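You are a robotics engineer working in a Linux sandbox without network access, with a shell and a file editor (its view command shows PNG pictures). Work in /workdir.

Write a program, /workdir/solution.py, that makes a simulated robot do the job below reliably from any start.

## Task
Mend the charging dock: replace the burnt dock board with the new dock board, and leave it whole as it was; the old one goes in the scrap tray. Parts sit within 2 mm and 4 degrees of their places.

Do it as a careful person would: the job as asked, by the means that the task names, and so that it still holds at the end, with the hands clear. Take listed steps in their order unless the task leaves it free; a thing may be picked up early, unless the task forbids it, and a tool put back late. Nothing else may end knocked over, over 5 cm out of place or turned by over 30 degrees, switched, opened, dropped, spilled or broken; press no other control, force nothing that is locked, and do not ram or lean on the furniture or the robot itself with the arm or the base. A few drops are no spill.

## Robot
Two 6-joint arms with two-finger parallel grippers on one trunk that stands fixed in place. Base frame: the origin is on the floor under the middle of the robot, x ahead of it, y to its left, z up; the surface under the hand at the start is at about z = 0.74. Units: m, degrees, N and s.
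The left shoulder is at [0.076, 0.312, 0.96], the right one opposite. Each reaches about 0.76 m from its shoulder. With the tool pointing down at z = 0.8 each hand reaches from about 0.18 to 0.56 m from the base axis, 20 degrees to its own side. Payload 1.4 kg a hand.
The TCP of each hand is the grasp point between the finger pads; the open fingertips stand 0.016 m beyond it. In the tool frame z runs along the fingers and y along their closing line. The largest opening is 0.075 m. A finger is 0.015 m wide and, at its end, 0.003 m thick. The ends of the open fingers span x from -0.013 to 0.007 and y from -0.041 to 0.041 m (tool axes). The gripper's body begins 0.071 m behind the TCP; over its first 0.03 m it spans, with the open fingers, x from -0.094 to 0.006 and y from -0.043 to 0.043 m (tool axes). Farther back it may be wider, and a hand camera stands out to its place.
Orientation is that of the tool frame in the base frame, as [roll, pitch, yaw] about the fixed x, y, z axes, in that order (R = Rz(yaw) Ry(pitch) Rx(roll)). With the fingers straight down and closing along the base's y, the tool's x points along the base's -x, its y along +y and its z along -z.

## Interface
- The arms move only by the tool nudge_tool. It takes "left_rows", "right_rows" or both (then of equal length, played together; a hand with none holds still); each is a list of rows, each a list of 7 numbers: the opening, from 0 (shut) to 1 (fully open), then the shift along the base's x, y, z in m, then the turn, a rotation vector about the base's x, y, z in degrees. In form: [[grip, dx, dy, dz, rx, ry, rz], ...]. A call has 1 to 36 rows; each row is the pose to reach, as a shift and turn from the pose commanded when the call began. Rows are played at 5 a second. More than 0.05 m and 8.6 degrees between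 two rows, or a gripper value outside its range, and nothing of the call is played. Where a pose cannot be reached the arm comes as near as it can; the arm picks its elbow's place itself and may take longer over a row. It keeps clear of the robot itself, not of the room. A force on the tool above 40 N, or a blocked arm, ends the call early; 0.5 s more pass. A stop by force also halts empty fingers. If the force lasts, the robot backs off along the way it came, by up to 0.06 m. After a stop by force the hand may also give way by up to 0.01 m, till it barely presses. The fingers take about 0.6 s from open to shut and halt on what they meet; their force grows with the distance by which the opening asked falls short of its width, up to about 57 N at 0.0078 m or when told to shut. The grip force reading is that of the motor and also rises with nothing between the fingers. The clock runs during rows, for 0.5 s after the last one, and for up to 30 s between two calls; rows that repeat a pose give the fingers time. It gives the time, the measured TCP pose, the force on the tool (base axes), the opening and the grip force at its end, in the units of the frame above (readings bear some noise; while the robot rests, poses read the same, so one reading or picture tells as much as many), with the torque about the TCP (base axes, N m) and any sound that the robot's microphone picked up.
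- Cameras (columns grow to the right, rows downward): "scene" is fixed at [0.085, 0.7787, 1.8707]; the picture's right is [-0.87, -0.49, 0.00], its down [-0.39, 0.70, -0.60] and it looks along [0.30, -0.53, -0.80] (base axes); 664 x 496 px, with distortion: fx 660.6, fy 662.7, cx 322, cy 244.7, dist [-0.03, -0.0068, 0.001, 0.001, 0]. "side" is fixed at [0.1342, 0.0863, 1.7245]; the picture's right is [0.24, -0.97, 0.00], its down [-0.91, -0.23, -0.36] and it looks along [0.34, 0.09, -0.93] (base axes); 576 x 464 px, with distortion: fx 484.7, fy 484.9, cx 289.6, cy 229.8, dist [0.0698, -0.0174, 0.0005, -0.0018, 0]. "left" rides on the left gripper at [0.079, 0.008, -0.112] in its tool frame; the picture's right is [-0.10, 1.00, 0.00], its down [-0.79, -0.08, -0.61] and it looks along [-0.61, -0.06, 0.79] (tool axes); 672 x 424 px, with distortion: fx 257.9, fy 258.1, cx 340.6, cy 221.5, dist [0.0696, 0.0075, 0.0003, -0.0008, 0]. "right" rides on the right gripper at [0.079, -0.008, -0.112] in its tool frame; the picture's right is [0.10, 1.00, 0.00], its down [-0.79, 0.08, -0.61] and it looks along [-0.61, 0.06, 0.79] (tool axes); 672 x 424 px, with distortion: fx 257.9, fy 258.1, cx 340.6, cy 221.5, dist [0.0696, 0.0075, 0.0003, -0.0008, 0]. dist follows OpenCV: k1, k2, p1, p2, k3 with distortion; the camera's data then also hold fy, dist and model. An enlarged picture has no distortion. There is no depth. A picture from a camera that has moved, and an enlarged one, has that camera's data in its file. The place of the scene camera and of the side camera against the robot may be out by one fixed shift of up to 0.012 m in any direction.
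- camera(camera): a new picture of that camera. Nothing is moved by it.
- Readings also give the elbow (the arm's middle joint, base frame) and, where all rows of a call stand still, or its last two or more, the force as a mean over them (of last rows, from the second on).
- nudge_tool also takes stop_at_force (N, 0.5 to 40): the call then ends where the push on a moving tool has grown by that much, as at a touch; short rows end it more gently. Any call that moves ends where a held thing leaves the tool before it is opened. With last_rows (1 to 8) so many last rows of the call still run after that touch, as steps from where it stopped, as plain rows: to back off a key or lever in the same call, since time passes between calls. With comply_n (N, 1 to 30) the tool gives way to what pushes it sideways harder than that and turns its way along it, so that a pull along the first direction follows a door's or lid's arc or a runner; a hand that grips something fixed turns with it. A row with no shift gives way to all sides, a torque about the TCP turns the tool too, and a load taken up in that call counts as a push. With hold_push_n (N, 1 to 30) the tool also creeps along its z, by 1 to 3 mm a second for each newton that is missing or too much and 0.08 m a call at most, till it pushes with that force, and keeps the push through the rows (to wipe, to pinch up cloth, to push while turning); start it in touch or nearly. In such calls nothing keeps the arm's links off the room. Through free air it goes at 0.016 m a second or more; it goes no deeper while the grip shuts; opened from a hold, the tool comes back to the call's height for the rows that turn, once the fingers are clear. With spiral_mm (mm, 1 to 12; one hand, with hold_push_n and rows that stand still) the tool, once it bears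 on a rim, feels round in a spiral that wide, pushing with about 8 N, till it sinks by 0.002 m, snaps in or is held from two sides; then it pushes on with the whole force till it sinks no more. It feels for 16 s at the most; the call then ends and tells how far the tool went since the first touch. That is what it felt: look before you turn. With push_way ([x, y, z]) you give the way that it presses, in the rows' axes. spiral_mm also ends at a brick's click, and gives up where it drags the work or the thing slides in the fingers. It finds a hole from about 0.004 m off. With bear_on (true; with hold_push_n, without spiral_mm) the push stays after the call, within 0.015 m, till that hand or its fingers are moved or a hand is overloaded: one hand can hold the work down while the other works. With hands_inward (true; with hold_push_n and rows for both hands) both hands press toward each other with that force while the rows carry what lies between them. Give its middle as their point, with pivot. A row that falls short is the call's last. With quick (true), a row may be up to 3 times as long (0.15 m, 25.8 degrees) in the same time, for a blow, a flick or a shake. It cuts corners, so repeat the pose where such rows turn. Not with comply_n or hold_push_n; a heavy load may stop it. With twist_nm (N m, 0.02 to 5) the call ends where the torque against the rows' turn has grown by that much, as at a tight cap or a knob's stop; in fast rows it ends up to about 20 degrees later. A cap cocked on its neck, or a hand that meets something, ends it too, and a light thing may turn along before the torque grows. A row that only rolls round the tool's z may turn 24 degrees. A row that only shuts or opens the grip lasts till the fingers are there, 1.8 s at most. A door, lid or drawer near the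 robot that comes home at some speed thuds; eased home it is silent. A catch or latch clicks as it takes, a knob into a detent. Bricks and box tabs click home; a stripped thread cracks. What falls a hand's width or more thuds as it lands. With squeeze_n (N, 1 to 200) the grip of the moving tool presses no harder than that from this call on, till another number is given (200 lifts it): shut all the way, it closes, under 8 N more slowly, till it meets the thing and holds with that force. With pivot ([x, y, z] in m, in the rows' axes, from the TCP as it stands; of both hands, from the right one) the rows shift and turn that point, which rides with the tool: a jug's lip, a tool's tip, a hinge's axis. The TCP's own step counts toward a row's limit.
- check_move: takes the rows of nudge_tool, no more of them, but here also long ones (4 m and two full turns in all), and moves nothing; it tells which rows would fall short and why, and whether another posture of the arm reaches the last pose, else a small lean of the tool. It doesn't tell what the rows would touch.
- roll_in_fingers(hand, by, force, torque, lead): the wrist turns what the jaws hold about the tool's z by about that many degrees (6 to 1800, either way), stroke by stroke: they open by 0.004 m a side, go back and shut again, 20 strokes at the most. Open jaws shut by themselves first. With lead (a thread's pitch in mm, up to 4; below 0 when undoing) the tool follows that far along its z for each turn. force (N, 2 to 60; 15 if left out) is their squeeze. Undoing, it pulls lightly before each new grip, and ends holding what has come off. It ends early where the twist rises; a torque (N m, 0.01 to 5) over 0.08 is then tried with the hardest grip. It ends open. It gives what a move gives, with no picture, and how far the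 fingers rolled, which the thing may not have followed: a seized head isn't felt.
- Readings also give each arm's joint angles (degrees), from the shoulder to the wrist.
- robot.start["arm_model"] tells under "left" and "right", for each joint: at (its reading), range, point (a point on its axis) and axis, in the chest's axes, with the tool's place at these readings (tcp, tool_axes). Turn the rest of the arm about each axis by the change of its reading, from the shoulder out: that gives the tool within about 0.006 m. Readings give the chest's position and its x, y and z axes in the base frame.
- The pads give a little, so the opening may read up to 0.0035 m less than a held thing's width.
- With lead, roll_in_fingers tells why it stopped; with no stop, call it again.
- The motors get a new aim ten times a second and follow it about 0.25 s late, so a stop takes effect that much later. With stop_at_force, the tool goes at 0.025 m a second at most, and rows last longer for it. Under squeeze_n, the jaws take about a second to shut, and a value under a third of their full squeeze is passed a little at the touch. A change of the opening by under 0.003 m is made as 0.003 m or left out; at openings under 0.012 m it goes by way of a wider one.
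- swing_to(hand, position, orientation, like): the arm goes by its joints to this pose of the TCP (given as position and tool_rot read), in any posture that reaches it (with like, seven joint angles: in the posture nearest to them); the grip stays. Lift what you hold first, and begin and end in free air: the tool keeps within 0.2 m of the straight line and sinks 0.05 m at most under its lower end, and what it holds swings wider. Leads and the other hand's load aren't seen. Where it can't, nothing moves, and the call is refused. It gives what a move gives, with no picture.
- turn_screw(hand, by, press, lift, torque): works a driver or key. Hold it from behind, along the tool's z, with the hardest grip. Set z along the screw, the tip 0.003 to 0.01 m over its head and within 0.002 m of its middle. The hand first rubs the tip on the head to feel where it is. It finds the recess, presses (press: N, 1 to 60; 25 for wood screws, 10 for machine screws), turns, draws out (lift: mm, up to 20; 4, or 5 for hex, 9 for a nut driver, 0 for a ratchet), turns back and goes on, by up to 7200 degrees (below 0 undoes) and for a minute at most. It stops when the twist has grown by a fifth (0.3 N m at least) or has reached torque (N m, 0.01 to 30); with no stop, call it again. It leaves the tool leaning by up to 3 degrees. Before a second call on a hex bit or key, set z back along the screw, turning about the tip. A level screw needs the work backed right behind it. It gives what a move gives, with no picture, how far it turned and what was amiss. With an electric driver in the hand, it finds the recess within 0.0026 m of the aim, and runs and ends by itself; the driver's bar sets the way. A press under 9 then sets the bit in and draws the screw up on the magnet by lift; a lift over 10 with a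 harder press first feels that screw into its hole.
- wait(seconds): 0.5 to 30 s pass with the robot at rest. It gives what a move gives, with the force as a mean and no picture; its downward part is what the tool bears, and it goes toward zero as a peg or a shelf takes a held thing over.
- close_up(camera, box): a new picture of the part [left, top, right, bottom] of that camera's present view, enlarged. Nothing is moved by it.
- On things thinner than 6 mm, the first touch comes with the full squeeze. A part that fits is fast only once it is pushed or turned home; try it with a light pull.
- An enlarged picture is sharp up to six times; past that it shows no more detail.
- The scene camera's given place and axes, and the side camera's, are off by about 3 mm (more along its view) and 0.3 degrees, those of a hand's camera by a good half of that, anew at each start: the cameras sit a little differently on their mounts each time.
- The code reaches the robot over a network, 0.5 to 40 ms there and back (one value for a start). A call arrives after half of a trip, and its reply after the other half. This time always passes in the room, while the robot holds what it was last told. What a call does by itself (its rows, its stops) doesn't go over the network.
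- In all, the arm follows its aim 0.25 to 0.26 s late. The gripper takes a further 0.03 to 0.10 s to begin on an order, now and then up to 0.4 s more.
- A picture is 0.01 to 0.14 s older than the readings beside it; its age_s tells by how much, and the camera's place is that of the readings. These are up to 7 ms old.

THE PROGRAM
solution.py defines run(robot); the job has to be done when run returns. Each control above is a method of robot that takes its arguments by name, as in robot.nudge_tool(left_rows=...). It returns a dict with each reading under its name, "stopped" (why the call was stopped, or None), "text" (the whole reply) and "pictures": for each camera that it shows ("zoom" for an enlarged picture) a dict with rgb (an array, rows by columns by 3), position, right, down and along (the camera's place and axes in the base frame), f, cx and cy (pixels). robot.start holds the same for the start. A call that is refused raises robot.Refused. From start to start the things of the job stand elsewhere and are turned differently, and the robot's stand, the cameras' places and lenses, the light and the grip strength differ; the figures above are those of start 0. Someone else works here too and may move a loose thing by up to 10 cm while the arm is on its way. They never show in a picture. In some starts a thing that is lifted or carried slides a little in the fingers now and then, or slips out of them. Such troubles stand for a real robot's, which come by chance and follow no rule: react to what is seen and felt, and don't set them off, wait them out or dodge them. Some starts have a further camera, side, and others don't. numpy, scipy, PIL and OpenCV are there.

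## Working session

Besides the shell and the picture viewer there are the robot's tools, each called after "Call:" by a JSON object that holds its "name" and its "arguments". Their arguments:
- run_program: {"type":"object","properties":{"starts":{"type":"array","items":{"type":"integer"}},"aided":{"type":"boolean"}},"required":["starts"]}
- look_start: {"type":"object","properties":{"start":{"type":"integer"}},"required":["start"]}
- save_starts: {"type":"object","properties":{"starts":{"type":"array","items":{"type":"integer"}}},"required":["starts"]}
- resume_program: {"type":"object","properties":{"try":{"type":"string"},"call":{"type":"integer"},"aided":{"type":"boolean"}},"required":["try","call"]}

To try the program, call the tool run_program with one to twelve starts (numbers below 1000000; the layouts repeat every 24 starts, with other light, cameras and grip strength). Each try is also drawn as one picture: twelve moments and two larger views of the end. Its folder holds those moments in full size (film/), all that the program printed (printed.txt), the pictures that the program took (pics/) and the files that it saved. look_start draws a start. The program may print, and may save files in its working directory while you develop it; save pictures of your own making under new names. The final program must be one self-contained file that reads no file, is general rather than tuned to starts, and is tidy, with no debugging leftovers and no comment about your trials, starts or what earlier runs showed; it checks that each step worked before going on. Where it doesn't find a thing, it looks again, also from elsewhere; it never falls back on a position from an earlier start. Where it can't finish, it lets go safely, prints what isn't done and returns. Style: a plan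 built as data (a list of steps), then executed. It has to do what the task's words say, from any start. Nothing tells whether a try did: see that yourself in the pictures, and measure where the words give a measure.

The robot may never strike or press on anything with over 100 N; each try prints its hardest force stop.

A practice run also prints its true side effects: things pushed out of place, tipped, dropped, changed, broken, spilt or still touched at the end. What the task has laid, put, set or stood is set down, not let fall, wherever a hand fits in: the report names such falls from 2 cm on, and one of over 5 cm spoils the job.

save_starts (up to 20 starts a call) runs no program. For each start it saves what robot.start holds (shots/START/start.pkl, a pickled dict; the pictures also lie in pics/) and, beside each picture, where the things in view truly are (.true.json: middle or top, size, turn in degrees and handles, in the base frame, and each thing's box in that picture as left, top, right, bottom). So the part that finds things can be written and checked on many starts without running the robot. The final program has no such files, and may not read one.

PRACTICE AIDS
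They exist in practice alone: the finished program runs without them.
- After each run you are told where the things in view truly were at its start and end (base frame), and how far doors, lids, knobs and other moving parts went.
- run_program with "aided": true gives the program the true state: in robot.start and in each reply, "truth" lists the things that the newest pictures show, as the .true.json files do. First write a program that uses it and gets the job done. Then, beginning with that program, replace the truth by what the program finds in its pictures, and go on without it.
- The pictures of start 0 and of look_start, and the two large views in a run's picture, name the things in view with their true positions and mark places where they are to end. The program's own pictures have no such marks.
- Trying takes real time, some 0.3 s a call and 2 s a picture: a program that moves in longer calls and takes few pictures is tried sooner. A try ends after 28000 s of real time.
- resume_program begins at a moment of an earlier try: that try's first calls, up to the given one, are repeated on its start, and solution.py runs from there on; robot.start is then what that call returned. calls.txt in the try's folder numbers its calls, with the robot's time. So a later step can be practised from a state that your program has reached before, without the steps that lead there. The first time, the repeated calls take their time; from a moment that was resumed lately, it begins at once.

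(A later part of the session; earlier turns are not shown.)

```bash
cd /workdir && cat src/p7*
```

```text
# ---------------------------------------------------------------- the job

WEIGHTS = {'base': 0.7, 'cover': 0.5, 'weight': 2.2, 'new board': 0.1, 'burnt board': 0.1}  # N

# For each part (mm): how far above its seat it begins to fit closely, how high it may seem when it is in,
# and how far beyond the seat it has to be held for the camera to see the base.
Fitting = namedtuple('Fitting', 'entry proud beyond')
FITTINGS = {'new board': Fitting(5, 3.0, 0), 'weight': Fitting(15, 4.5, 20), 'cover': Fitting(7, 3.8, 35)}
ATTEMPTS = 6
Step = namedtuple('Step', 'what action thing')


def raised(T, height):
    return shift(z=height) @ T


def tilt_of(T):
    return math.acos(min(T[2, 2], 1))


class Job(Rig):
    """The steps of the job. Each can be begun again from wherever a mishap has left things."""

    def __init__(self, robot):
        super().__init__(robot)
        for part in ('burnt board', 'weight', 'cover'):
            self.world.put(part, 'base', shift(z=SEATS[part]), spread((0.7, 0.7, 0.2), (0.3, 0.3, 1)))
        self.latched, self.home = True, None

    # -------- holding

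    def holder(self, name):
        return self.world.parent[name] if self.world.parent.get(name) in HANDS else None

    def is_gripping(self, hand):
        return self.grip[hand] == 0 and self.world.opening[hand] > 1.2 * MM

    def drive(self, paths, push=None, step=0.02):
        super().drive(paths, push, step)
        for hand in paths:
            if self.world.within(hand) and not self.is_gripping(hand):
                raise Mishap(f'the {self.world.within(hand)[0]} has slipped out')

    def grasp(self, name, grip):
        """Bring the open fingers round a thing, looking on the way down, and shut them."""
        world, hand = self.world, grip.hand

        def tool(height):
            return world.at(name) @ raised(grip.pose, height)

        self.park(HANDS[hand == 'left'])
        self.fingers(hand, grip.opening)
        self.travel(hand, tool(RISE + 0.02))
        for seen, height in ((world.chain(name)[-1], RISE), (name, 0.018), (name, 0.0)):
            self.watch(hand, seen)
            self.settle(hand, tool(height), 1.5 * MM, 2)
        if not self.look(hand, name) and norm(between(world.at(hand), tool(0))[:3]) > 1.8 * MM:
            self.settle(hand, tool(0))
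        self.fingers(hand, 0.0, grip.squeeze)
        if abs(world.opening[hand] - grip.width + 1 * MM) > 3 * MM:
            self.doubted.add(name)
            raise Mishap(f'the fingers have not got the {name}')
        if world.parent[name] == 'base':
            world.loosen('base', spread((0.7, 0.7, 0), (0, 0, 0.7)))
        if name == 'base' and self.home is None:
            self.home = world.at(name)
        world.hang(name, hand, spread(0.8, 1))

    def lift(self, name):
        world, hand = self.world, self.holder(name)
        start = world.at(hand)
        self.load[hand] = sum(WEIGHTS[part] for part in world.within(name))
        for height in (0.01, 0.022, RISE):
            self.settle(hand, raised(start, height), 2 * MM, 2, 0.006)
        world.loosen(name, spread(1.5, 2))
        self.watch(hand, name)

    def release(self, name, parent, opening):
        """Let go of a thing that is supported, and take the hand up from it."""
        world, hand = self.world, self.holder(name)
        self.load[hand] = 0.0
        self.bear({hand: 0})
        world.hang(name, parent, spread((0.8, 0.8, 1.5), 1.5))
        self.fingers(hand, opening)
        self.settle(hand, raised(world.at(hand), RISE), 4 * MM, 2)

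    def lower(self, name, goal, depth=4 * MM):
        """Take a held thing down till it is borne by what is under it, near this pose."""
        world, hand = self.world, self.holder(name)
        tool = goal @ inv(world.value[name])
        for extra in (0, 5 * MM, 10 * MM):
            aim = raised(tool, -depth - extra)
            self.drive({hand: self.line(hand, aim)}, {hand: 0}, 0.004)
            if world.at(hand)[2, 3] > aim[2, 3] + 2.2 * MM:
                return
        raise Mishap(f'nothing bears the {name}')

    def set_down(self, name, goal, opening, parent=None):
        """Set a held thing on the table, or on the tray's floor; the goal is given in the parent's frame."""
        world, hand = self.world, self.holder(name)

        def tool(height):
            return raised(world.at(parent) @ goal @ inv(world.value[name]), height)

        self.travel(hand, tool(RISE if parent else 0.025))
        world.loosen(name, spread(2, 2.5))
        self.watch(hand, name, *[parent] * bool(parent))
        self.settle(hand, tool(6 * MM), 2 * MM, 2)
        self.lower(name, world.at(parent) @ goal)
        self.release(name, parent, opening)
        world.lay(name, (world.at(parent) @ goal)[2, 3])
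        self.watch(hand, name)

    def misfit(self, name):
        """How a part lies off its seat, in the base's frame."""
        return between(self.world.at('base') @ shift(z=SEATS[name]), self.world.at(name))

    def is_seated(self, name):
        off = self.misfit(name)
        highest = apply(twist(off), model(name).corners * (1, 1, 0))[:, 2].max()
        return norm(off[:2]) < 2.5 * MM and abs(off[5]) < 4 * DEG and highest < FITTINGS[name].proud * MM

    def insert(self, name, opening):
        """Line a held part up over its seat, lower it, and try again till it goes all the way down.

        The part hides the base, so each attempt begins a little beyond the seat, where the camera sees past it.
        """
        world, hand, entry = self.world, self.holder(name), FITTINGS[name].entry * MM + 0.003

        def tool(height, beyond=0.0):
            T = world.at('base') @ shift(z=SEATS[name] + height) @ inv(world.value[name])
            return pose(p=-beyond * unit(T[:3, 0] * (1, 1, 0))) @ T

        for _ in range(4):
            self.travel(hand, tool(RISE, FITTINGS[name].beyond * MM))
            world.loosen(name, spread(2, 2.5))
            for height in (RISE - 0.004, entry + 0.008):
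                self.watch(hand, name, 'base')
                self.settle(hand, tool(height), 1.5 * MM, 2)
            for check in range(4):
                world.loosen(name, spread(0.5, 0.5))
                self.watch(hand, name, 'base')
                off = self.misfit(name)
                if check and norm(off[:2]) < 0.7 * MM and norm(off[3:]) < 0.9 * DEG and abs(off[2] - entry) < 0.002 or check == 3:
                    break
                self.settle(hand, tool(entry), 0.6 * MM, 4)
            self.lower(name, world.at('base') @ shift(z=SEATS[name]))
            self.bear({hand: self.load[hand] + 2})
            world.loosen(name, spread(0.5, 1))
            self.watch(hand, name, 'base')
            if self.is_seated(name):
                self.release(name, 'base', opening)
                self.watch(hand, name, also=['base'])
                return
            self.settle(hand, raised(world.at(hand), RISE - self.misfit(name)[2]), 2 * MM, 2)
            world.loosen('base', spread((1.5, 1.5, 0), (0, 0, 1.5)))
        raise Mishap(f'the {name} does not go into its seat')

    def carry(self, name, goals, parent=None):
        """Take a thing to the best of the goals, with stops on the table if no one grip will do.

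        `goals` gives the poses, in the parent's frame, and their costs.
        """
        world = self.world
        for _ in range(4):
            self.make_sure(name, parent)
            if not self.holder(name):
                self.grasp(name, self.leg(name, goals, parent)[0])
            if not self.load[self.holder(name)]:
                self.lift(name)
            grip, last, place = self.leg(name, goals, parent)
            if last is None:
                self.set_down(name, place, grip.opening)
            elif parent == 'base':
                return self.insert(name, grip.opening)
            else:
                return self.set_down(name, inv(world.at(parent)) @ place, grip.opening, parent)
        raise Mishap(f'the {name} has not got to its place')

    def leg(self, name, goals, parent):
        poses, prices = goals()
        if not np.isfinite(prices).any():
            raise Mishap(f'there is no room for the {name}')
        return self.planner.leg(name, self.world.at(parent) @ poses, prices, parent)

    def make_sure(self, *names):
        """Look over the table; these things, or what they sit in, must be found."""
        needed = [self.world.chain(name)[-1] if name in self.world.value else name for name in names if name]
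        lost = set(self.survey(needed)) & set(needed)
        if lost:
            raise Mishap(f"the {' and the '.join(sorted(lost))} cannot be found")

    def weigh(self, hand):
        """What hangs on the hand (N). Rising and then sinking a little cancels the joints' friction."""
        start, forces = self.world.at(hand), []
        for height in (0.012, 0.007):
            self.drive({hand: self.line(hand, raised(start, height))}, {hand: 0}, 0.004)
            forces.append(self.note(self.robot.wait(seconds=1.5))[hand + '_wrist_force'][2])
        print('WEIGH', forces)
        return -np.mean(forces)

    # -------- steps

    def look_round(self, _):
        self.survey()
        for hand in HANDS:
            self.park(hand)
            for opening in (0.03, 0.065):
                self.fingers(hand, opening)
                self.calibrate(hand)
        self.survey(ROUGH)
        self.make_sure('base', 'new board', 'tray')

    def fetch(self, dock):
        self.make_sure(dock)
        places, costs = self.planner.work_places()
        if costs[0] < min(costs.min() + 4, np.inf) and not self.holder(dock):
            return
        self.carry(dock, lambda: (places[1:], costs[1:]))

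    def hold_down(self, way):
        """Bring the helping hand's fingertips to bear on the plug."""
        world, helper = self.world, way.helper
        self.travel(helper, world.at('base') @ raised(way.path[0], 0.015))
        for goal in way.path[:-1]:
            self.watch(helper, 'base')
            self.settle(helper, world.at('base') @ goal, 1.5 * MM)
        for _ in range(3):
            self.watch(helper, 'base')
            self.settle(helper, world.at('base') @ way.path[-2], 1 * MM)
            for depth in (-4 * MM, 2.5 * MM):
                self.drive({helper: self.line(helper, world.at('base') @ shift(0, 1 * MM, -depth) @ way.path[-1])}, {helper: 0}, 0.004)
            self.bear({helper: 4})
            self.watch(helper, 'base')
            x, y, z = (inv(world.at('base')) @ world.at(helper) - way.path[-1])[:3, 3] / MM
            print('TIP', x, y, z)
            if abs(x) < 5 and y > -2.5 and z > -6:
                return
            self.settle(helper, raised(world.at(helper), (6 - z) * MM), 2 * MM, 2)
        raise Mishap('the fingertips do not stay on the plug')

    def unlatch(self, cover):
        """Pull the cover off its catches while the other hand holds the rest of the dock down."""
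        world = self.world
        if not self.latched:
            return
        self.make_sure('base')
        way = self.planner.best_pull(world.at('base'), self.planner.pull_estimates(world.at('base')[None])[0], 40)[1]
        if way is None or self.holder('base'):
            self.fetch('base')
            raise Mishap('the dock was out of the reach of both hands')
        hand, helper = way.grip.hand, way.helper
        self.park(hand)
        self.fingers(helper, 0.0)
        self.travel(helper, world.at('base') @ raised(way.path[0], 0.03))
        self.watch(helper, 'base')
        self.grasp(cover, way.grip._replace(pose=shift(z=-SEATS[cover]) @ way.grip.pose))
        world.hang(cover, 'base', spread(0, 0))
        self.hold_down(way)
        start, self.heard = {name: world.at(name) for name in HANDS}, ''
        try:
            for force in np.arange(3, 32, 1.5):
                self.bear({hand: -force, helper: min(force + 2, 26)}, start)
                if 'pop' in self.heard or world.at(hand)[2, 3] > start[hand][2, 3] + 0.005 + 0.0002 * force:
                    break
        finally:
            self.latched = 'pop' not in self.heard
            self.bear({hand: 0, helper: 0}, start)
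        world.put(cover, hand, inv(start[hand]) @ world.at(cover), spread(1.5, 2))
        world.loosen('base', spread((1.5, 1.5, 0), (0, 0, 1.5)))
        higher = max(world.at(helper)[2, 3] - start[helper][2, 3], 0) + 0.003
        for goal in way.path[-2::-1]:
            self.settle(helper, world.at('base') @ raised(goal, higher), 3 * MM, 2)
        self.park(helper)
        if self.latched and self.weigh(hand) > 1.8:
            self.lower(cover, world.at('base') @ shift(z=SEATS[cover]))
            self.release(cover, 'base', way.grip.opening)
            raise Mishap('the cover has not come off')
        self.latched = False

    def set_aside(self, name):
        def spots():
            poses, prices = self.planner.free_spots(name)
            return poses, prices + remoteness(poses, self.world.at(name))

        if self.world.parent[name] is not None or name in self.doubted:
            self.carry(name, spots)

    def is_scrapped(self, name):
        P = apply(inv(self.world.at('tray')) @ self.world.at(name), model(name).corners * (1, 1, 0))
        return (np.abs(P) < (0.064, 0.049, 0.02)).all() and not self.holder(name) and name not in self.doubted

    def scrap(self, name):
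        if not self.is_scrapped(name):
            self.carry(name, lambda: (flat(0, 0, np.arange(24) * math.pi / 12, 4 * MM), np.zeros(24)), 'tray')
        if not self.is_scrapped(name):
            raise Mishap(f'the {name} does not lie in the tray')

    def seat(self, name):
        if self.world.parent[name] != 'base' or name in self.doubted or not self.is_seated(name):
            self.carry(name, lambda: (shift(z=SEATS[name])[None], np.zeros(1)), 'base')
        if not self.is_seated(name):
            raise Mishap(f'the {name} is not in its seat')

    def latch(self, cover):
        """Press the cover home. If it is not heard to snap, lifting it a little tells whether the dock hangs on it."""
        world = self.world
        if self.latched:
            return
        self.seat(cover)
        self.make_sure('base')
        grip = self.planner.leg(cover, world.at(cover)[None], np.zeros(1), 'base')[0]
        hand = grip.hand
        self.grasp(cover, grip)
        start, self.heard = {hand: world.at(hand)}, ''
        for force in np.arange(4, 32, 2.5):
            self.bear({hand: force}, start)
            if 'snap' in self.heard:
                break
        self.bear({hand: 0}, start)
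        self.latched = 'snap' in self.heard or self.weigh(hand) > 1.8
        if not self.latched:
            self.lift(cover)
            raise Mishap('the cover has not snapped home')
        self.lower(cover, world.at('base') @ shift(z=SEATS[cover]))
        self.release(cover, 'base', grip.opening)
        world.put(cover, 'base', shift(z=SEATS[cover]), spread(0.2, 0.2))
        world.loosen('base', spread((1.5, 1.5, 0), (0, 0, 1.5)))
        self.watch(hand, 'base')

    def put_back(self, dock):
        def spots():
            x, y = self.home[:2, 3]
            poses, prices = self.planner.free_spots(dock, ((x - 0.04, x + 0.05), (y - 0.04, y + 0.05)), heading(self.home))
            return np.concatenate([poses, self.home[None]]), np.r_[0.2 * prices + 20 * remoteness(poses, self.home), 9]

        if self.home is not None:
            self.carry(dock, spots)

    def withdraw(self, _):
        for hand in HANDS:
            self.park(hand)

    # -------- after a mishap

    def find_fallen(self, name, hand):
        """Look for a thing below where it left the hand. It may lie askew, and on the dock."""
        world, T = self.world, self.world.at(name)
        guesses = flat(T[0, 3], T[1, 3], heading(T), TABLE + np.array([0, 0.008, 0.016]))
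        cameras = [hand] + [camera for camera in world.cameras if camera not in HANDS]
        found = any(self.identify(camera, name, guesses, spread((9, 9, 4), (10, 10, 14))) for camera in cameras)
        if found and name in SEATS and norm(self.misfit(name)[:2]) < 0.03 and world.at(name)[2, 3] > TABLE + 3 * MM:
            world.hang(name, 'base', spread(0, 0))

    def free_hand(self, hand):
        """Take a hand up and out of the work; what it has lifted stays in it."""
        world, held = self.world, self.world.within(hand)[:1]
        fallen = held if not self.is_gripping(hand) else []
        for name in fallen:
            world.hang(name, None, spread(5, 5))
            self.doubted.add(name)
            self.load[hand] = 0.0
        if held and not fallen:
            if self.load[hand]:
                self.settle(hand, raised(world.at(hand), max(TABLE + 0.044 - world.at(held[0])[2, 3], 0.002)), 3 * MM, 2)
            return
        if self.is_gripping(hand):
            self.fingers(hand, min(world.opening[hand] + 0.018, OPEN))
        if world.at(hand)[2, 3] < TABLE + 0.13:
            self.drive({hand: self.line(hand, raised(world.at(hand), 0.02) @ shift(z=-0.03))}, {hand: 0}, 0.008)
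        for name in fallen:
            self.fingers(hand, OPEN)
            self.find_fallen(name, hand)
        self.park(hand)

    def recover(self, again):
        """Free the hands; after a second mishap in one step, put down what they hold, too."""
        for hand in sorted(HANDS, key=self.is_gripping):
            self.free_hand(hand)
        for hand in HANDS:
            if again and self.world.within(hand):
                self.set_aside(self.world.within(hand)[0])
                self.park(hand)

    def give_up(self):
        """Put down whatever is held, by touch if need be, and take the hands clear."""
        world = self.world
        with contextlib.suppress(Mishap, self.robot.Refused):
            self.recover(True)
        for hand in HANDS:
            for name in world.within(hand)[:1]:
                with contextlib.suppress(Mishap, self.robot.Refused):
                    self.lower(name, raised(world.at(name), TABLE - world.at(name)[2, 3]))
                    self.release(name, None, min(world.opening[hand] + 0.018, OPEN))
            with contextlib.suppress(Mishap, self.robot.Refused):
                self.free_hand(hand)

    def perform(self, step):
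        """Do a step, again after each mishap; tell whether it got done."""
        for attempt in range(ATTEMPTS):
            try:
                if attempt:
                    self.recover(attempt > 1)
                step.action(self, step.thing)
                return True
            except (Mishap, self.robot.Refused, np.linalg.LinAlgError) as trouble:
                print(f'While trying to {step.what}: {trouble}')
        return False


PLAN = [
    Step('look over the table', Job.look_round, None),
    Step('bring the dock within reach of both hands', Job.fetch, 'base'),
    Step('pull the cover off', Job.unlatch, 'cover'),
    Step('set the cover aside', Job.set_aside, 'cover'),
    Step('set the weight aside', Job.set_aside, 'weight'),
    Step('put the burnt board in the scrap tray', Job.scrap, 'burnt board'),
    Step('seat the new board', Job.seat, 'new board'),
    Step('seat the weight', Job.seat, 'weight'),
    Step('seat the cover', Job.seat, 'cover'),
    Step('press the cover home', Job.latch, 'cover'),
    Step('put the dock back where it stood', Job.put_back, 'base'),
    Step('take the hands clear', Job.withdraw, None),
]


def run(robot):
    job = Job(robot)
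    for i, step in enumerate(PLAN):
        if not job.perform(step):
            job.give_up()
            print('Not done: ' + '; '.join(step.what for step in PLAN[i:]) + '.')
            return
    print('The dock is mended, and the burnt board lies in the scrap tray.')
```

```bash
cd /workdir && cat src/p6* && cat devhooks.py
```

```text
# ---------------------------------------------------------------- moving and looking

ROUGH = ('leaflet', 'stamp', 'rest', 'tray')
PARK = {hand: pose(turn(Z, -25 * DEG * side) @ DOWN, (0.25, 0.33 * side, 0.97)) for hand, side in zip(HANDS, (1, -1))}
LOOKOUTS = [{hand: pose(turn(Z, yaw * DEG * side) @ turn(Y, -lean * DEG) @ DOWN, (x, y * side, 0.95))
             for hand, side in zip(HANDS, (1, -1))}
            for x, y, yaw, lean in ((0.4, 0.2, -20, 5), (0.42, 0.33, 10, 10), (0.36, 0.14, -50, 0))]


class Rig:
    """The robot as it moves and looks, keeping the world's model up to date."""
    PLAY = np.radians([0.14, 0.33, 0.24, 0.21, 0.22, 0.17])

    def __init__(self, robot):
        self.robot, self.world = robot, World(robot.start)
        self.planner = Planner(self.world)
        self.lenses = {name: Picture(robot.start['pictures'][name]) for name in self.world.cameras}
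        self.tables = {name: picture.table for name, picture in self.lenses.items()}
        self.readings, self.heard, self.doubted = robot.start, '', set()
        self.grip = {hand: min(self.world.opening[hand] / OPEN, 1.0) for hand in HANDS}
        self.load = dict.fromkeys(HANDS, 0.0)
        self.lead, self.slack = ({hand: np.zeros(6) for hand in HANDS} for _ in range(2))

    def note(self, reply):
        if 'left_position' in reply:
            self.readings = reply
            self.world.read(reply)
        self.heard += ' '.join(line for line in reply.get('text', '').splitlines() if 'heard' in line)
        return reply

    def drive(self, paths, push=None, step=0.02):
        """Move hands through true joint angles. The aim leads the soft joints by their friction, load and push (N, down).

        Without a push, the hand is taken to be in free air, and what it falls short by is learnt.
        """
        world, aims, sides = self.world, {}, {}
        before = dict(world.joints)
        for hand, path in paths.items():
            arm, path = world.arms[hand], np.vstack([before[hand], path - world.value[hand]])
            side = [self.slack[hand]]
            for change in np.diff(path, axis=0):
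                side.append(np.clip(side[-1] + change / (0.12 * DEG), -1, 1))
            force = Z * (self.load[hand] - (push or {}).get(hand, 0))
            keys = np.clip(path + arm.give(path, force) + self.PLAY * side, arm.limits[:, 0] + DEG, arm.limits[:, 1] - DEG)
            keys[0] = before[hand] + self.lead[hand]
            aims[hand], sides[hand] = refined(arm, keys, step, min(5, 300 * step) * DEG), side[-1]
        count = max(map(len, aims.values()))
        for first in range(0, count - 1, 24):
            rows = {}
            for hand, aim in aims.items():
                T = world.arms[hand].forward(aim[np.minimum(np.arange(first, min(first + 25, count)), len(aim) - 1)])
                turns = rotvec(T[1:, :3, :3] @ T[0, :3, :3].T) / DEG
                rows[hand + '_rows'] = np.c_[np.full(len(turns), self.grip[hand]), T[1:, :3, 3] - T[0, :3, 3], turns].tolist()
            reply = self.note(self.robot.nudge_tool(**rows))
            if reply['stopped']:
                break
        trouble = reply['stopped'] and f"a move was stopped ({reply['stopped']})"
        for hand, aim in aims.items():
            arm, q = world.arms[hand], world.joints[hand]
            self.lead[hand], self.slack[hand] = aim[-1] - q, sides[hand]
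            spare = self.lead[hand] - arm.give(q, Z * self.load[hand])
            if reply['stopped']:
                self.lead[hand] -= spare
            elif push is None and norm(self.force(hand)) > 9:
                trouble = f'the {hand} hand has met something'
            elif push is None:
                moved = np.abs(q - before[hand]) > 0.2 * DEG
                self.slack[hand] = np.where(moved, sides[hand], np.clip(spare / self.PLAY, -1, 1))
                error = spare - self.PLAY * self.slack[hand]
                self.lead[hand] -= np.clip(np.abs(error).max() / (1.5 * DEG), 0.5, 1) * error
                self.dbg = error
        if trouble:
            raise Mishap(trouble)

    def force(self, hand):
        """The force on a hand, apart from its load."""
        return self.readings[hand + '_wrist_force'] + Z * self.load[hand]

    def line(self, hand, goal, count=3):
        here = self.world.at(hand)
        return self.planner.posture(hand, here @ twist(np.arange(1, count + 1)[:, None] / count * between(here, goal)))

    def settle(self, hand, goal, tolerance=1.2 * MM, tries=3, step=0.008):
        """Go straight to a near pose, and correct till the hand is there."""
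        for _ in range(tries):
            self.drive({hand: self.line(hand, goal)}, step=step)
            error = between(self.world.at(hand), goal)
            if norm(error[:3]) < tolerance and norm(error[3:]) < tolerance / 0.08:
                break

    def bear(self, pushes, goals=None):
        """Let hands push down (N; up if below 0) from the height they have; at these poses, or where they are."""
        paths = {}
        for hand in pushes:
            T = np.array(goals[hand] if goals else self.world.at(hand))
            T[2, 3] = self.world.at(hand)[2, 3]
            paths[hand] = self.planner.posture(hand, T[None])
        self.drive(paths, pushes, step=0.006)

    def travel(self, hand, goal):
        self.drive({hand: self.planner.route(hand, goal)}, step=0.02 if self.world.within(hand) else 0.03)

    def fingers(self, hand, opening, squeeze=200):
        self.grip[hand] = opening / OPEN
        self.note(self.robot.nudge_tool(**{hand + '_rows': [[self.grip[hand], 0, 0, 0, 0, 0, 0]] * 3}, squeeze_n=squeeze))

    def park(self, hand, goal=None):
        goal = PARK[hand] if goal is None else goal
        if norm(between(self.world.at(hand), goal)) > 0.12 or norm(between(self.world.at(hand), goal)[:3]) > 0.03:
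            self.travel(hand, goal)

    def picture(self, camera, points=None):
        """A new picture with the robot masked; enlarged, if points (in the camera's frame) are to fill it."""
        if points is None:
            reply = self.robot.camera(camera=camera)
        else:
            lens = self.lenses[camera]
            uv = np.clip(lens.project(points), 0, lens.size)
            half = lens.size * np.clip(0.55 * (np.ptp(uv, axis=0) / lens.size).max(), 0.08, 0.5)
            middle = np.clip((uv.min(0) + uv.max(0)) / 2, half, lens.size - half)
            reply = self.robot.close_up(camera=camera, box=np.r_[middle - half, middle + half].tolist())
        picture = Picture(self.note(reply)['pictures'][camera if points is None else 'zoom'], self.tables[camera])
        self.world.mask_robot(picture, camera)
        return picture

    def enlarge(self, camera, *names):
        points = []
        for name in names:
            T, cov = self.world.expect(camera + ' camera', name)
            steps = 2.5 * np.linalg.cholesky(cov + spread(1, 1)).T
            points.append(apply(T @ twist(np.vstack([steps, -steps])), Figure(self.world.members(name)).corners).reshape(-1, 3))
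        return self.picture(camera, np.vstack(points))

    def accept(self, camera, name, fit):
        """Take a fit into the world's model, if it is good enough; less will do where the thing was expected."""
        world, eye = self.world, eye_of(fit.pose)
        if name in ROUGH:
            good, floor = fit.colour > 0.55, spread(1.5, 1.5)
            if fit.quality < 0.5:
                fit = fit._replace(info=np.linalg.inv(spread((4, 4, 8), (6, 6, 4))), pull=np.zeros(6))
        else:
            guess, corners = world.expect(camera + ' camera', name)[0], model(name).corners
            expected = camera in HANDS and norm(apply(guess, corners) - apply(fit.pose, corners)).mean() < 8 * MM
            good = fit.quality > (0.31 if expected and fit.share > 0.4 else 0.42)
            floor = spread(0.2, 0.25) if fit.share > 0.3 and fit.quality > 0.38 else spread(0.5, 0.7)
        if good:
            floor[:3, :3] += np.outer(eye, eye) * (0.01 * norm(eye)) ** 2
            world.measure(camera + ' camera', name, fit.pose, fit.info, fit.pull, floor)
            self.doubted.discard(name)
            if name == 'base' and world.parent[name] is None:
                world.lay(name)
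        return good

    def look(self, camera, *names):
        """Measure things that are about where they are believed to be; return those that should show and do not.

        What is held, and a part that is measured by itself, is masked while the rest is measured.
        """
        world, whole, unseen = self.world, self.enlarge(camera, *names), []
        for name in names:
            masked = [other for other in world.things() if other not in world.chain(name)
                      and (other in names and world.parent[other] == name or world.chain(other)[-1] in set(HANDS) - set(world.chain(name)))]
            picture, figure = self.hide_things(whole, camera, masked, 0.8 * MM), world.figure(name, masked)
            guess, cov = world.expect(camera + ' camera', name)
            fit = locate(picture, figure, guess, cov)
            hidden = bool(masked) and fit.share < 0.4
            if fit.quality < 0.57 and not hidden:
                slip = spread((6, 6, 1), (1.5, 1.5, 6)) if world.parent[name] is None else spread(3.5, 5)
                wider = locate(picture, figure, guess, cov + slip)
                if wider.quality > fit.quality + 0.07 and wider.share > 0.7 * fit.share:
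                    world.loosen(name, slip)
                    fit = wider
            if not self.accept(camera, name, fit) and not hidden:
                unseen.append(name)
        return unseen

    def watch(self, camera, *names, also=()):
        """Look at things that have to be seen, and at others that need not."""
        unseen = [name for name in self.look(camera, *names, *also) if name in names]
        if unseen:
            self.doubted.update(unseen)
            raise Mishap(f'the {unseen[0]} is not seen where it should be')

    def calibrate(self, hand):
        """Find how the hand's camera sits from where it sees the fingertips."""
        T, cov = self.world.expect(hand + ' camera', hand)
        edges, info = fingertip_shape(self.world.opening[hand]), np.linalg.inv(cov)
        picture = self.picture(hand, apply(T, grown(edges[0], 0.01)))
        picture.mask[1:-1, 1:-1] = 0
        starts = T @ shift(*(2 * MM * np.vstack([np.zeros(3), np.eye(3), -np.eye(3)])).T)
        fit = max((picture.match(edges, start, T, info, (3, 2, 1.4, 1, 0.7, 0.5, 0.3, 0.3)) for start in starts), key=lambda f: f.quality)
        if fit.quality > 0.55:
            self.world.measure(hand + ' camera', hand, fit.pose, fit.info, fit.pull, spread(0.3, 0.3))

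    def hide_things(self, picture, camera, names, margin=4 * MM):
        picture = copy.copy(picture)
        picture.mask, view = picture.mask.copy(), inv(self.world.at(camera + ' camera'))
        for name in names:
            for solid in model(name).solids:
                picture.ignore(apply(view @ self.world.at(name), grown(solid.corners, 20 * MM if name == 'leaflet' else margin)))
        return picture

    def is_gone(self, name, pictures):
        """Whether the pictures show that a thing is not at its believed place."""
        scores = []
        for camera, picture in pictures.items():
            T, cov = self.world.expect(camera + ' camera', name)
            whole, spots = Figure(self.world.members(name)).spots(eye_of(T), 2000), self.world.figure(name).spots(eye_of(T), 2000)
            if (picture.mask[picture.pixels(picture.project(apply(T, spots[0])))] == 0).sum() > 0.6 * len(whole[0]):
                near, score = colour_fit(picture, self.world.figure(name).spots(eye_of(T)), T, cov + spread(1, 1), 120)
                scores.append(score)
        return max(scores, default=1) < 0.55

    def identify(self, camera, name, guesses, cov):
        """Try guesses at a thing's pose on an enlarged picture, and keep the best one if it fits."""
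        world, before = self.world, copy.deepcopy(self.world)
        world.put(name, None, guesses[0], cov)
        picture, fits = self.enlarge(camera, name), []
        for T in guesses:
            world.put(name, None, T, cov)
            fit = locate(picture, world.figure(name), *world.expect(camera + ' camera', name))
            kept = 0.03 * math.cos(heading(T) - heading(before.at(name))) if before.knows(name) else 0
            fits.append((fit.quality + 0.5 * fit.colour + kept, fit, T))
        _, fit, T = max(fits, key=lambda item: item[0])
        world.put(name, None, T, cov)
        if fit.colour > 0.4 and fit.share > 0.15 and self.accept(camera, name, fit):
            return True
        world.P, world.value, world.parent = before.P, before.value, before.parent
        return False

    def find(self, name, pictures):
        """Search the wide pictures for a thing, and make sure of it in an enlarged one."""
        world, figure = self.world, Figure(self.world.members(name))
        area, yaws = BENCH, np.arange(16) * math.pi / 8
        if name == 'leaflet':
            area, yaws = ((0.65, 1.0), BENCH[1]), np.radians(np.arange(-120, -59, 10))
        grounds = ('rest', 'tray') if 'board' in name else ()
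        others = set(world.things()) - set(world.within(name)) - set(grounds) - self.doubted
        found = [(score - 0.1 * (camera in HANDS), camera, T) for camera, picture in pictures.items()
                 for score, T in sweep(self.hide_things(picture, camera, others), world.at(camera + ' camera'), figure, area, yaws)]
        loose = spread((10, 10, 2.5), (7, 7, 10)) if grounds else LYING + spread((10, 10, 0), (0, 0, 10))
        turns = flat(0, 0, np.radians([0] if name in ROUGH else np.arange(0, 360, 45 if grounds else 180)), 3 * MM * bool(grounds))
        return any(score > 0.42 and self.identify(camera, name, T @ turns, loose)
                   for score, camera, T in sorted(found, key=lambda item: -item[0])[:4])

    def survey(self, needed=()):
        """Check where the loose things lie, and search for those that are missing; from elsewhere, too, if they are needed."""
        world = self.world
        pictures = {camera: self.picture(camera) for camera in world.cameras if camera not in HANDS}
        loose = [name for name in DRAWINGS if world.parent.get(name) is None]
        missing = [name for name in loose if name in self.doubted or not world.knows(name) or self.is_gone(name, pictures)]
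        self.doubted.update(missing)
        missing = [name for name in missing if not self.find(name, pictures)]
        for lookout in [None, PARK] + LOOKOUTS:
            if not set(missing) & set(needed):
                break
            for hand in HANDS:
                if lookout and not world.within(hand):
                    self.park(hand, lookout[hand])
            pictures = {camera: self.picture(camera) for camera in (world.cameras if lookout else HANDS)} | ({} if lookout else pictures)
            missing = [name for name in missing if not self.find(name, pictures)]
        self.doubted -= set(missing) - set(needed)
        self.mark_foreign(pictures, [name for name in missing if world.knows(name)])
        return missing

    def mark_foreign(self, pictures, missing):
        """Note the parts of the table that are taken by something unknown, or where a missing thing may be hidden."""
        cells = self.planner.cells
        seen = bare = near = np.zeros_like(self.planner.foreign)
        for camera in set(pictures) - set(HANDS):
            picture = self.hide_things(pictures[camera], camera, set(self.world.things()) - set(missing))
            at = picture.pixels(picture.project(apply(inv(self.world.at(camera + ' camera')), cells)))
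            seen, bare = seen | (picture.mask[at] == 0), bare | (picture.likeness((MATERIAL['table'],))[at] > 0.2)
        for name in missing:
            near = near | (norm(cells - self.world.at(name)[:3, 3]) < 0.15)
        taken = ((seen | near) & ~bare).astype(np.uint8)
        self.planner.foreign = cv2.morphologyEx(taken, cv2.MORPH_OPEN, np.ones((4, 4), np.uint8)) > 0


# ================= development hooks (not part of the final program)
import time, pickle, traceback, os
np.set_printoptions(precision=1, suppress=True, linewidth=220)
_N = {'dock base': ('base', 10.15), 'dock cover': ('cover', 30.85), 'steel weight': ('weight', 4), 'new dock board': ('new board', 14.3),
      'burnt dock board': ('burnt board', 14.3), 'scrap tray': ('tray', 14), 'board rest': ('rest', 7), 'rubber stamp': ('stamp', 39), 'leaflet': ('leaflet', 133)}
_S = dict(calls=0, pics=0, truth={}, pic=None, job=None, t0=time.time(), n=0, log=[])
class _Rec:
    def __init__(s, r): s.r = r; s.start = r.start; s.Refused = r.Refused
    def __getattr__(s, n):
        def f(**k):
            out = getattr(s.r, n)(**k); _S['calls'] += 1
            if out.get('pictures'):
                _S['pics'] += 1; _S['truth'] = {_N[t['name']][0]: t for t in out.get('truth') or [] if t['name'] in _N}; _S['rgb'] = list(out['pictures'].values())[0]['rgb']
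            x = [l for l in out.get('text', '').split('\n') if 'heard' in l or 'reach' in l]
            if x or out.get('stopped'): print('   !!', _S['calls'], n, out.get('stopped'), x)
            return out
        return f
def _wrap(cls, name, show):
    old = getattr(cls, name)
    def new(self, *a, **k):
        out = old(self, *a, **k); show(self, out, *a, **k); return out
    setattr(cls, name, new)
def _P(T): return f'({T[0,3]*1000:.0f},{T[1,3]*1000:.0f},{(T[2,3]-TABLE)*1000:.1f} y{heading(T)/DEG:.1f} t{tilt_of(T)/DEG:.1f})'
_U = np.array([1e3] * 3 + [1 / DEG] * 3)
_loc = locate
def locate(picture, figure, guess, cov):
    fit = _loc(picture, figure, guess, cov); _S['last'] = (picture, figure, guess, cov, fit); return fit
_acc = Rig.accept
def _accept(self, camera, name, fit):
    picture, figure, guess, cov, _ = _S['last']; guess, cov = self.world.expect(camera + ' camera', name); held = [o for o in self.world.things() if model(o) not in [m for m, _ in figure.members + figure.screens]]
    good = _acc(self, camera, name, fit); t = _S['truth'].get(name); e = ''
    if t:
        h = [v[1] for v in _N.values() if v[0] == name][0]; T = self.world.at(name)
        e = f"err {(apply(T, np.array([[0, 0, h * MM]]))[0] - t['centre']) * 1000} {wrap(heading(T) - t['yaw'] * DEG) / DEG:.1f} tt{t.get('tilt', 0)}"
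    m = self.misfit(name) * _U if name in SEATS and self.world.knows('base') and norm(self.misfit(name)[:3]) < .05 else ''
    print(f"  see#{_S['pics']} c{_S['calls']} {camera} {name} {'ok' if good else 'NO'} q{fit.quality:.2f} s{fit.share:.2f} c{fit.colour:.2f} inn {between(guess, fit.pose) * _U} sd {np.sqrt(np.diag(cov)) * _U} {_P(self.world.at(name))} {e} {m}")
    im = _S['rgb'][:, :, ::-1].copy(); im[picture.mask > 0] = im[picture.mask > 0] * .75
    for T, c in ((guess, (0, 0, 255)), (fit.pose, (0, 255, 0) if good else (0, 255, 255))):
        for p in picture.project(apply(T, figure.edges(eye_of(T))[0])): cv2.circle(im, tuple(int(v) for v in np.clip(p + .5, -9, 9999)), 0 if c[2] and not c[1] else 1, c, -1)
    cv2.putText(im, f"{_S['pics']} {camera} {name} q{fit.quality:.2f}", (4, 18), 0, .6, (255, 255, 255), 2)
    cv2.imwrite(f"f{_S['pics']:03d}_{name.replace(' ', '')}.jpg", im, [1, 80])
    ok, jpg = cv2.imencode('.png', _S['rgb'])
    _S['log'].append(dict(pic=_S['pics'], camera=camera, name=name, png=jpg, mask=np.packbits(picture.mask), f=picture.f, centre=picture.centre, table=picture.table, guess=guess, cov=cov, fit=fit.pose, good=good, q=fit.quality,
        members=[(n, inv(self.world.at(name)) @ self.world.at(n)) for n in self.world.within(name) if n not in held], screens=[(n, inv(self.world.at(name)) @ self.world.at(n)) for n in self.world.things() if n not in self.world.within(name) + held], truth=_S['truth']))
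    return good
Rig.accept = _accept
_wrap(Rig, 'settle', lambda s, o, hand, goal, *a, **k: print(f"  settle c{_S['calls']} {hand} {_P(s.world.at(hand))[:-6]} err {(s.world.at(hand)[:3, 3] - goal[:3, 3]) * 1000} {norm(between(goal, s.world.at(hand))[3:]) / DEG:.1f} F{s.readings[hand + '_wrist_force']} e{s.dbg / DEG}"))
_wrap(Rig, 'travel', lambda s, o, hand, goal: print(f"  travel c{_S['calls']} {hand} {_P(s.world.at(hand))} err {(s.world.at(hand)[:3, 3] - goal[:3, 3]) * 1000}"))
_wrap(Rig, 'bear', lambda s, o, pushes, *a: print(f"  bear c{_S['calls']}", *[f"{h} {f} F{s.readings[h + '_wrist_force']} {s.world.at(h)[:3, 3] * 1000} w{s.world.opening[h] * 1000:.1f}" for h, f in pushes.items()]))
_wrap(Rig, 'fingers', lambda s, o, hand, *a: print(f"  fingers c{_S['calls']} {hand} {a} -> {s.world.opening[hand] * 1000:.1f} {s.readings[hand + '_grasp_force']}N"))
_wrap(Rig, 'find', lambda s, o, name, p: print(f"  find {name} {o} in {list(p)}"))
_wrap(Rig, 'calibrate', lambda s, o, hand: print(f"  mount {hand} {s.world.value[hand + ' camera'][:3, 3] * 1000} sd {np.sqrt(np.diag(s.world.expect(hand, hand + ' camera')[1])) * _U}"))
_wrap(Job, 'lower', lambda s, o, name, goal, *a: print(f"  lower c{_S['calls']} {name} {between(goal, s.world.at(name)) * _U} F{s.readings[s.holder(name) + '_wrist_force']}"))
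_wrap(Planner, 'leg', lambda s, o, name, *a: print(f"  leg {name} {o[0].hand} tilt {o[0].tilt} w{o[0].width * 1000:.0f} goal {o[1]} {_P(o[2])} t{time.time() - _S['t0']:.0f}"))
_perf = Job.perform
def _perform(self, step):
    print('STEP', step.what, f"c{_S['calls']} t{time.time() - _S['t0']:.0f}"); return _perf(self, step)
Job.perform = _perform
Rig.dbg = np.zeros(6)
_run = run
def run(robot):
    try: _run(_Rec(robot))
    except Exception: traceback.print_exc(file=__import__('sys').stdout)
    print('calls', _S['calls'], 'pics', _S['pics'], 'time', round(time.time() - _S['t0']), 'cpu', round(time.process_time()))
    pickle.dump(_S['log'], open('fits.pkl', 'wb'))
```

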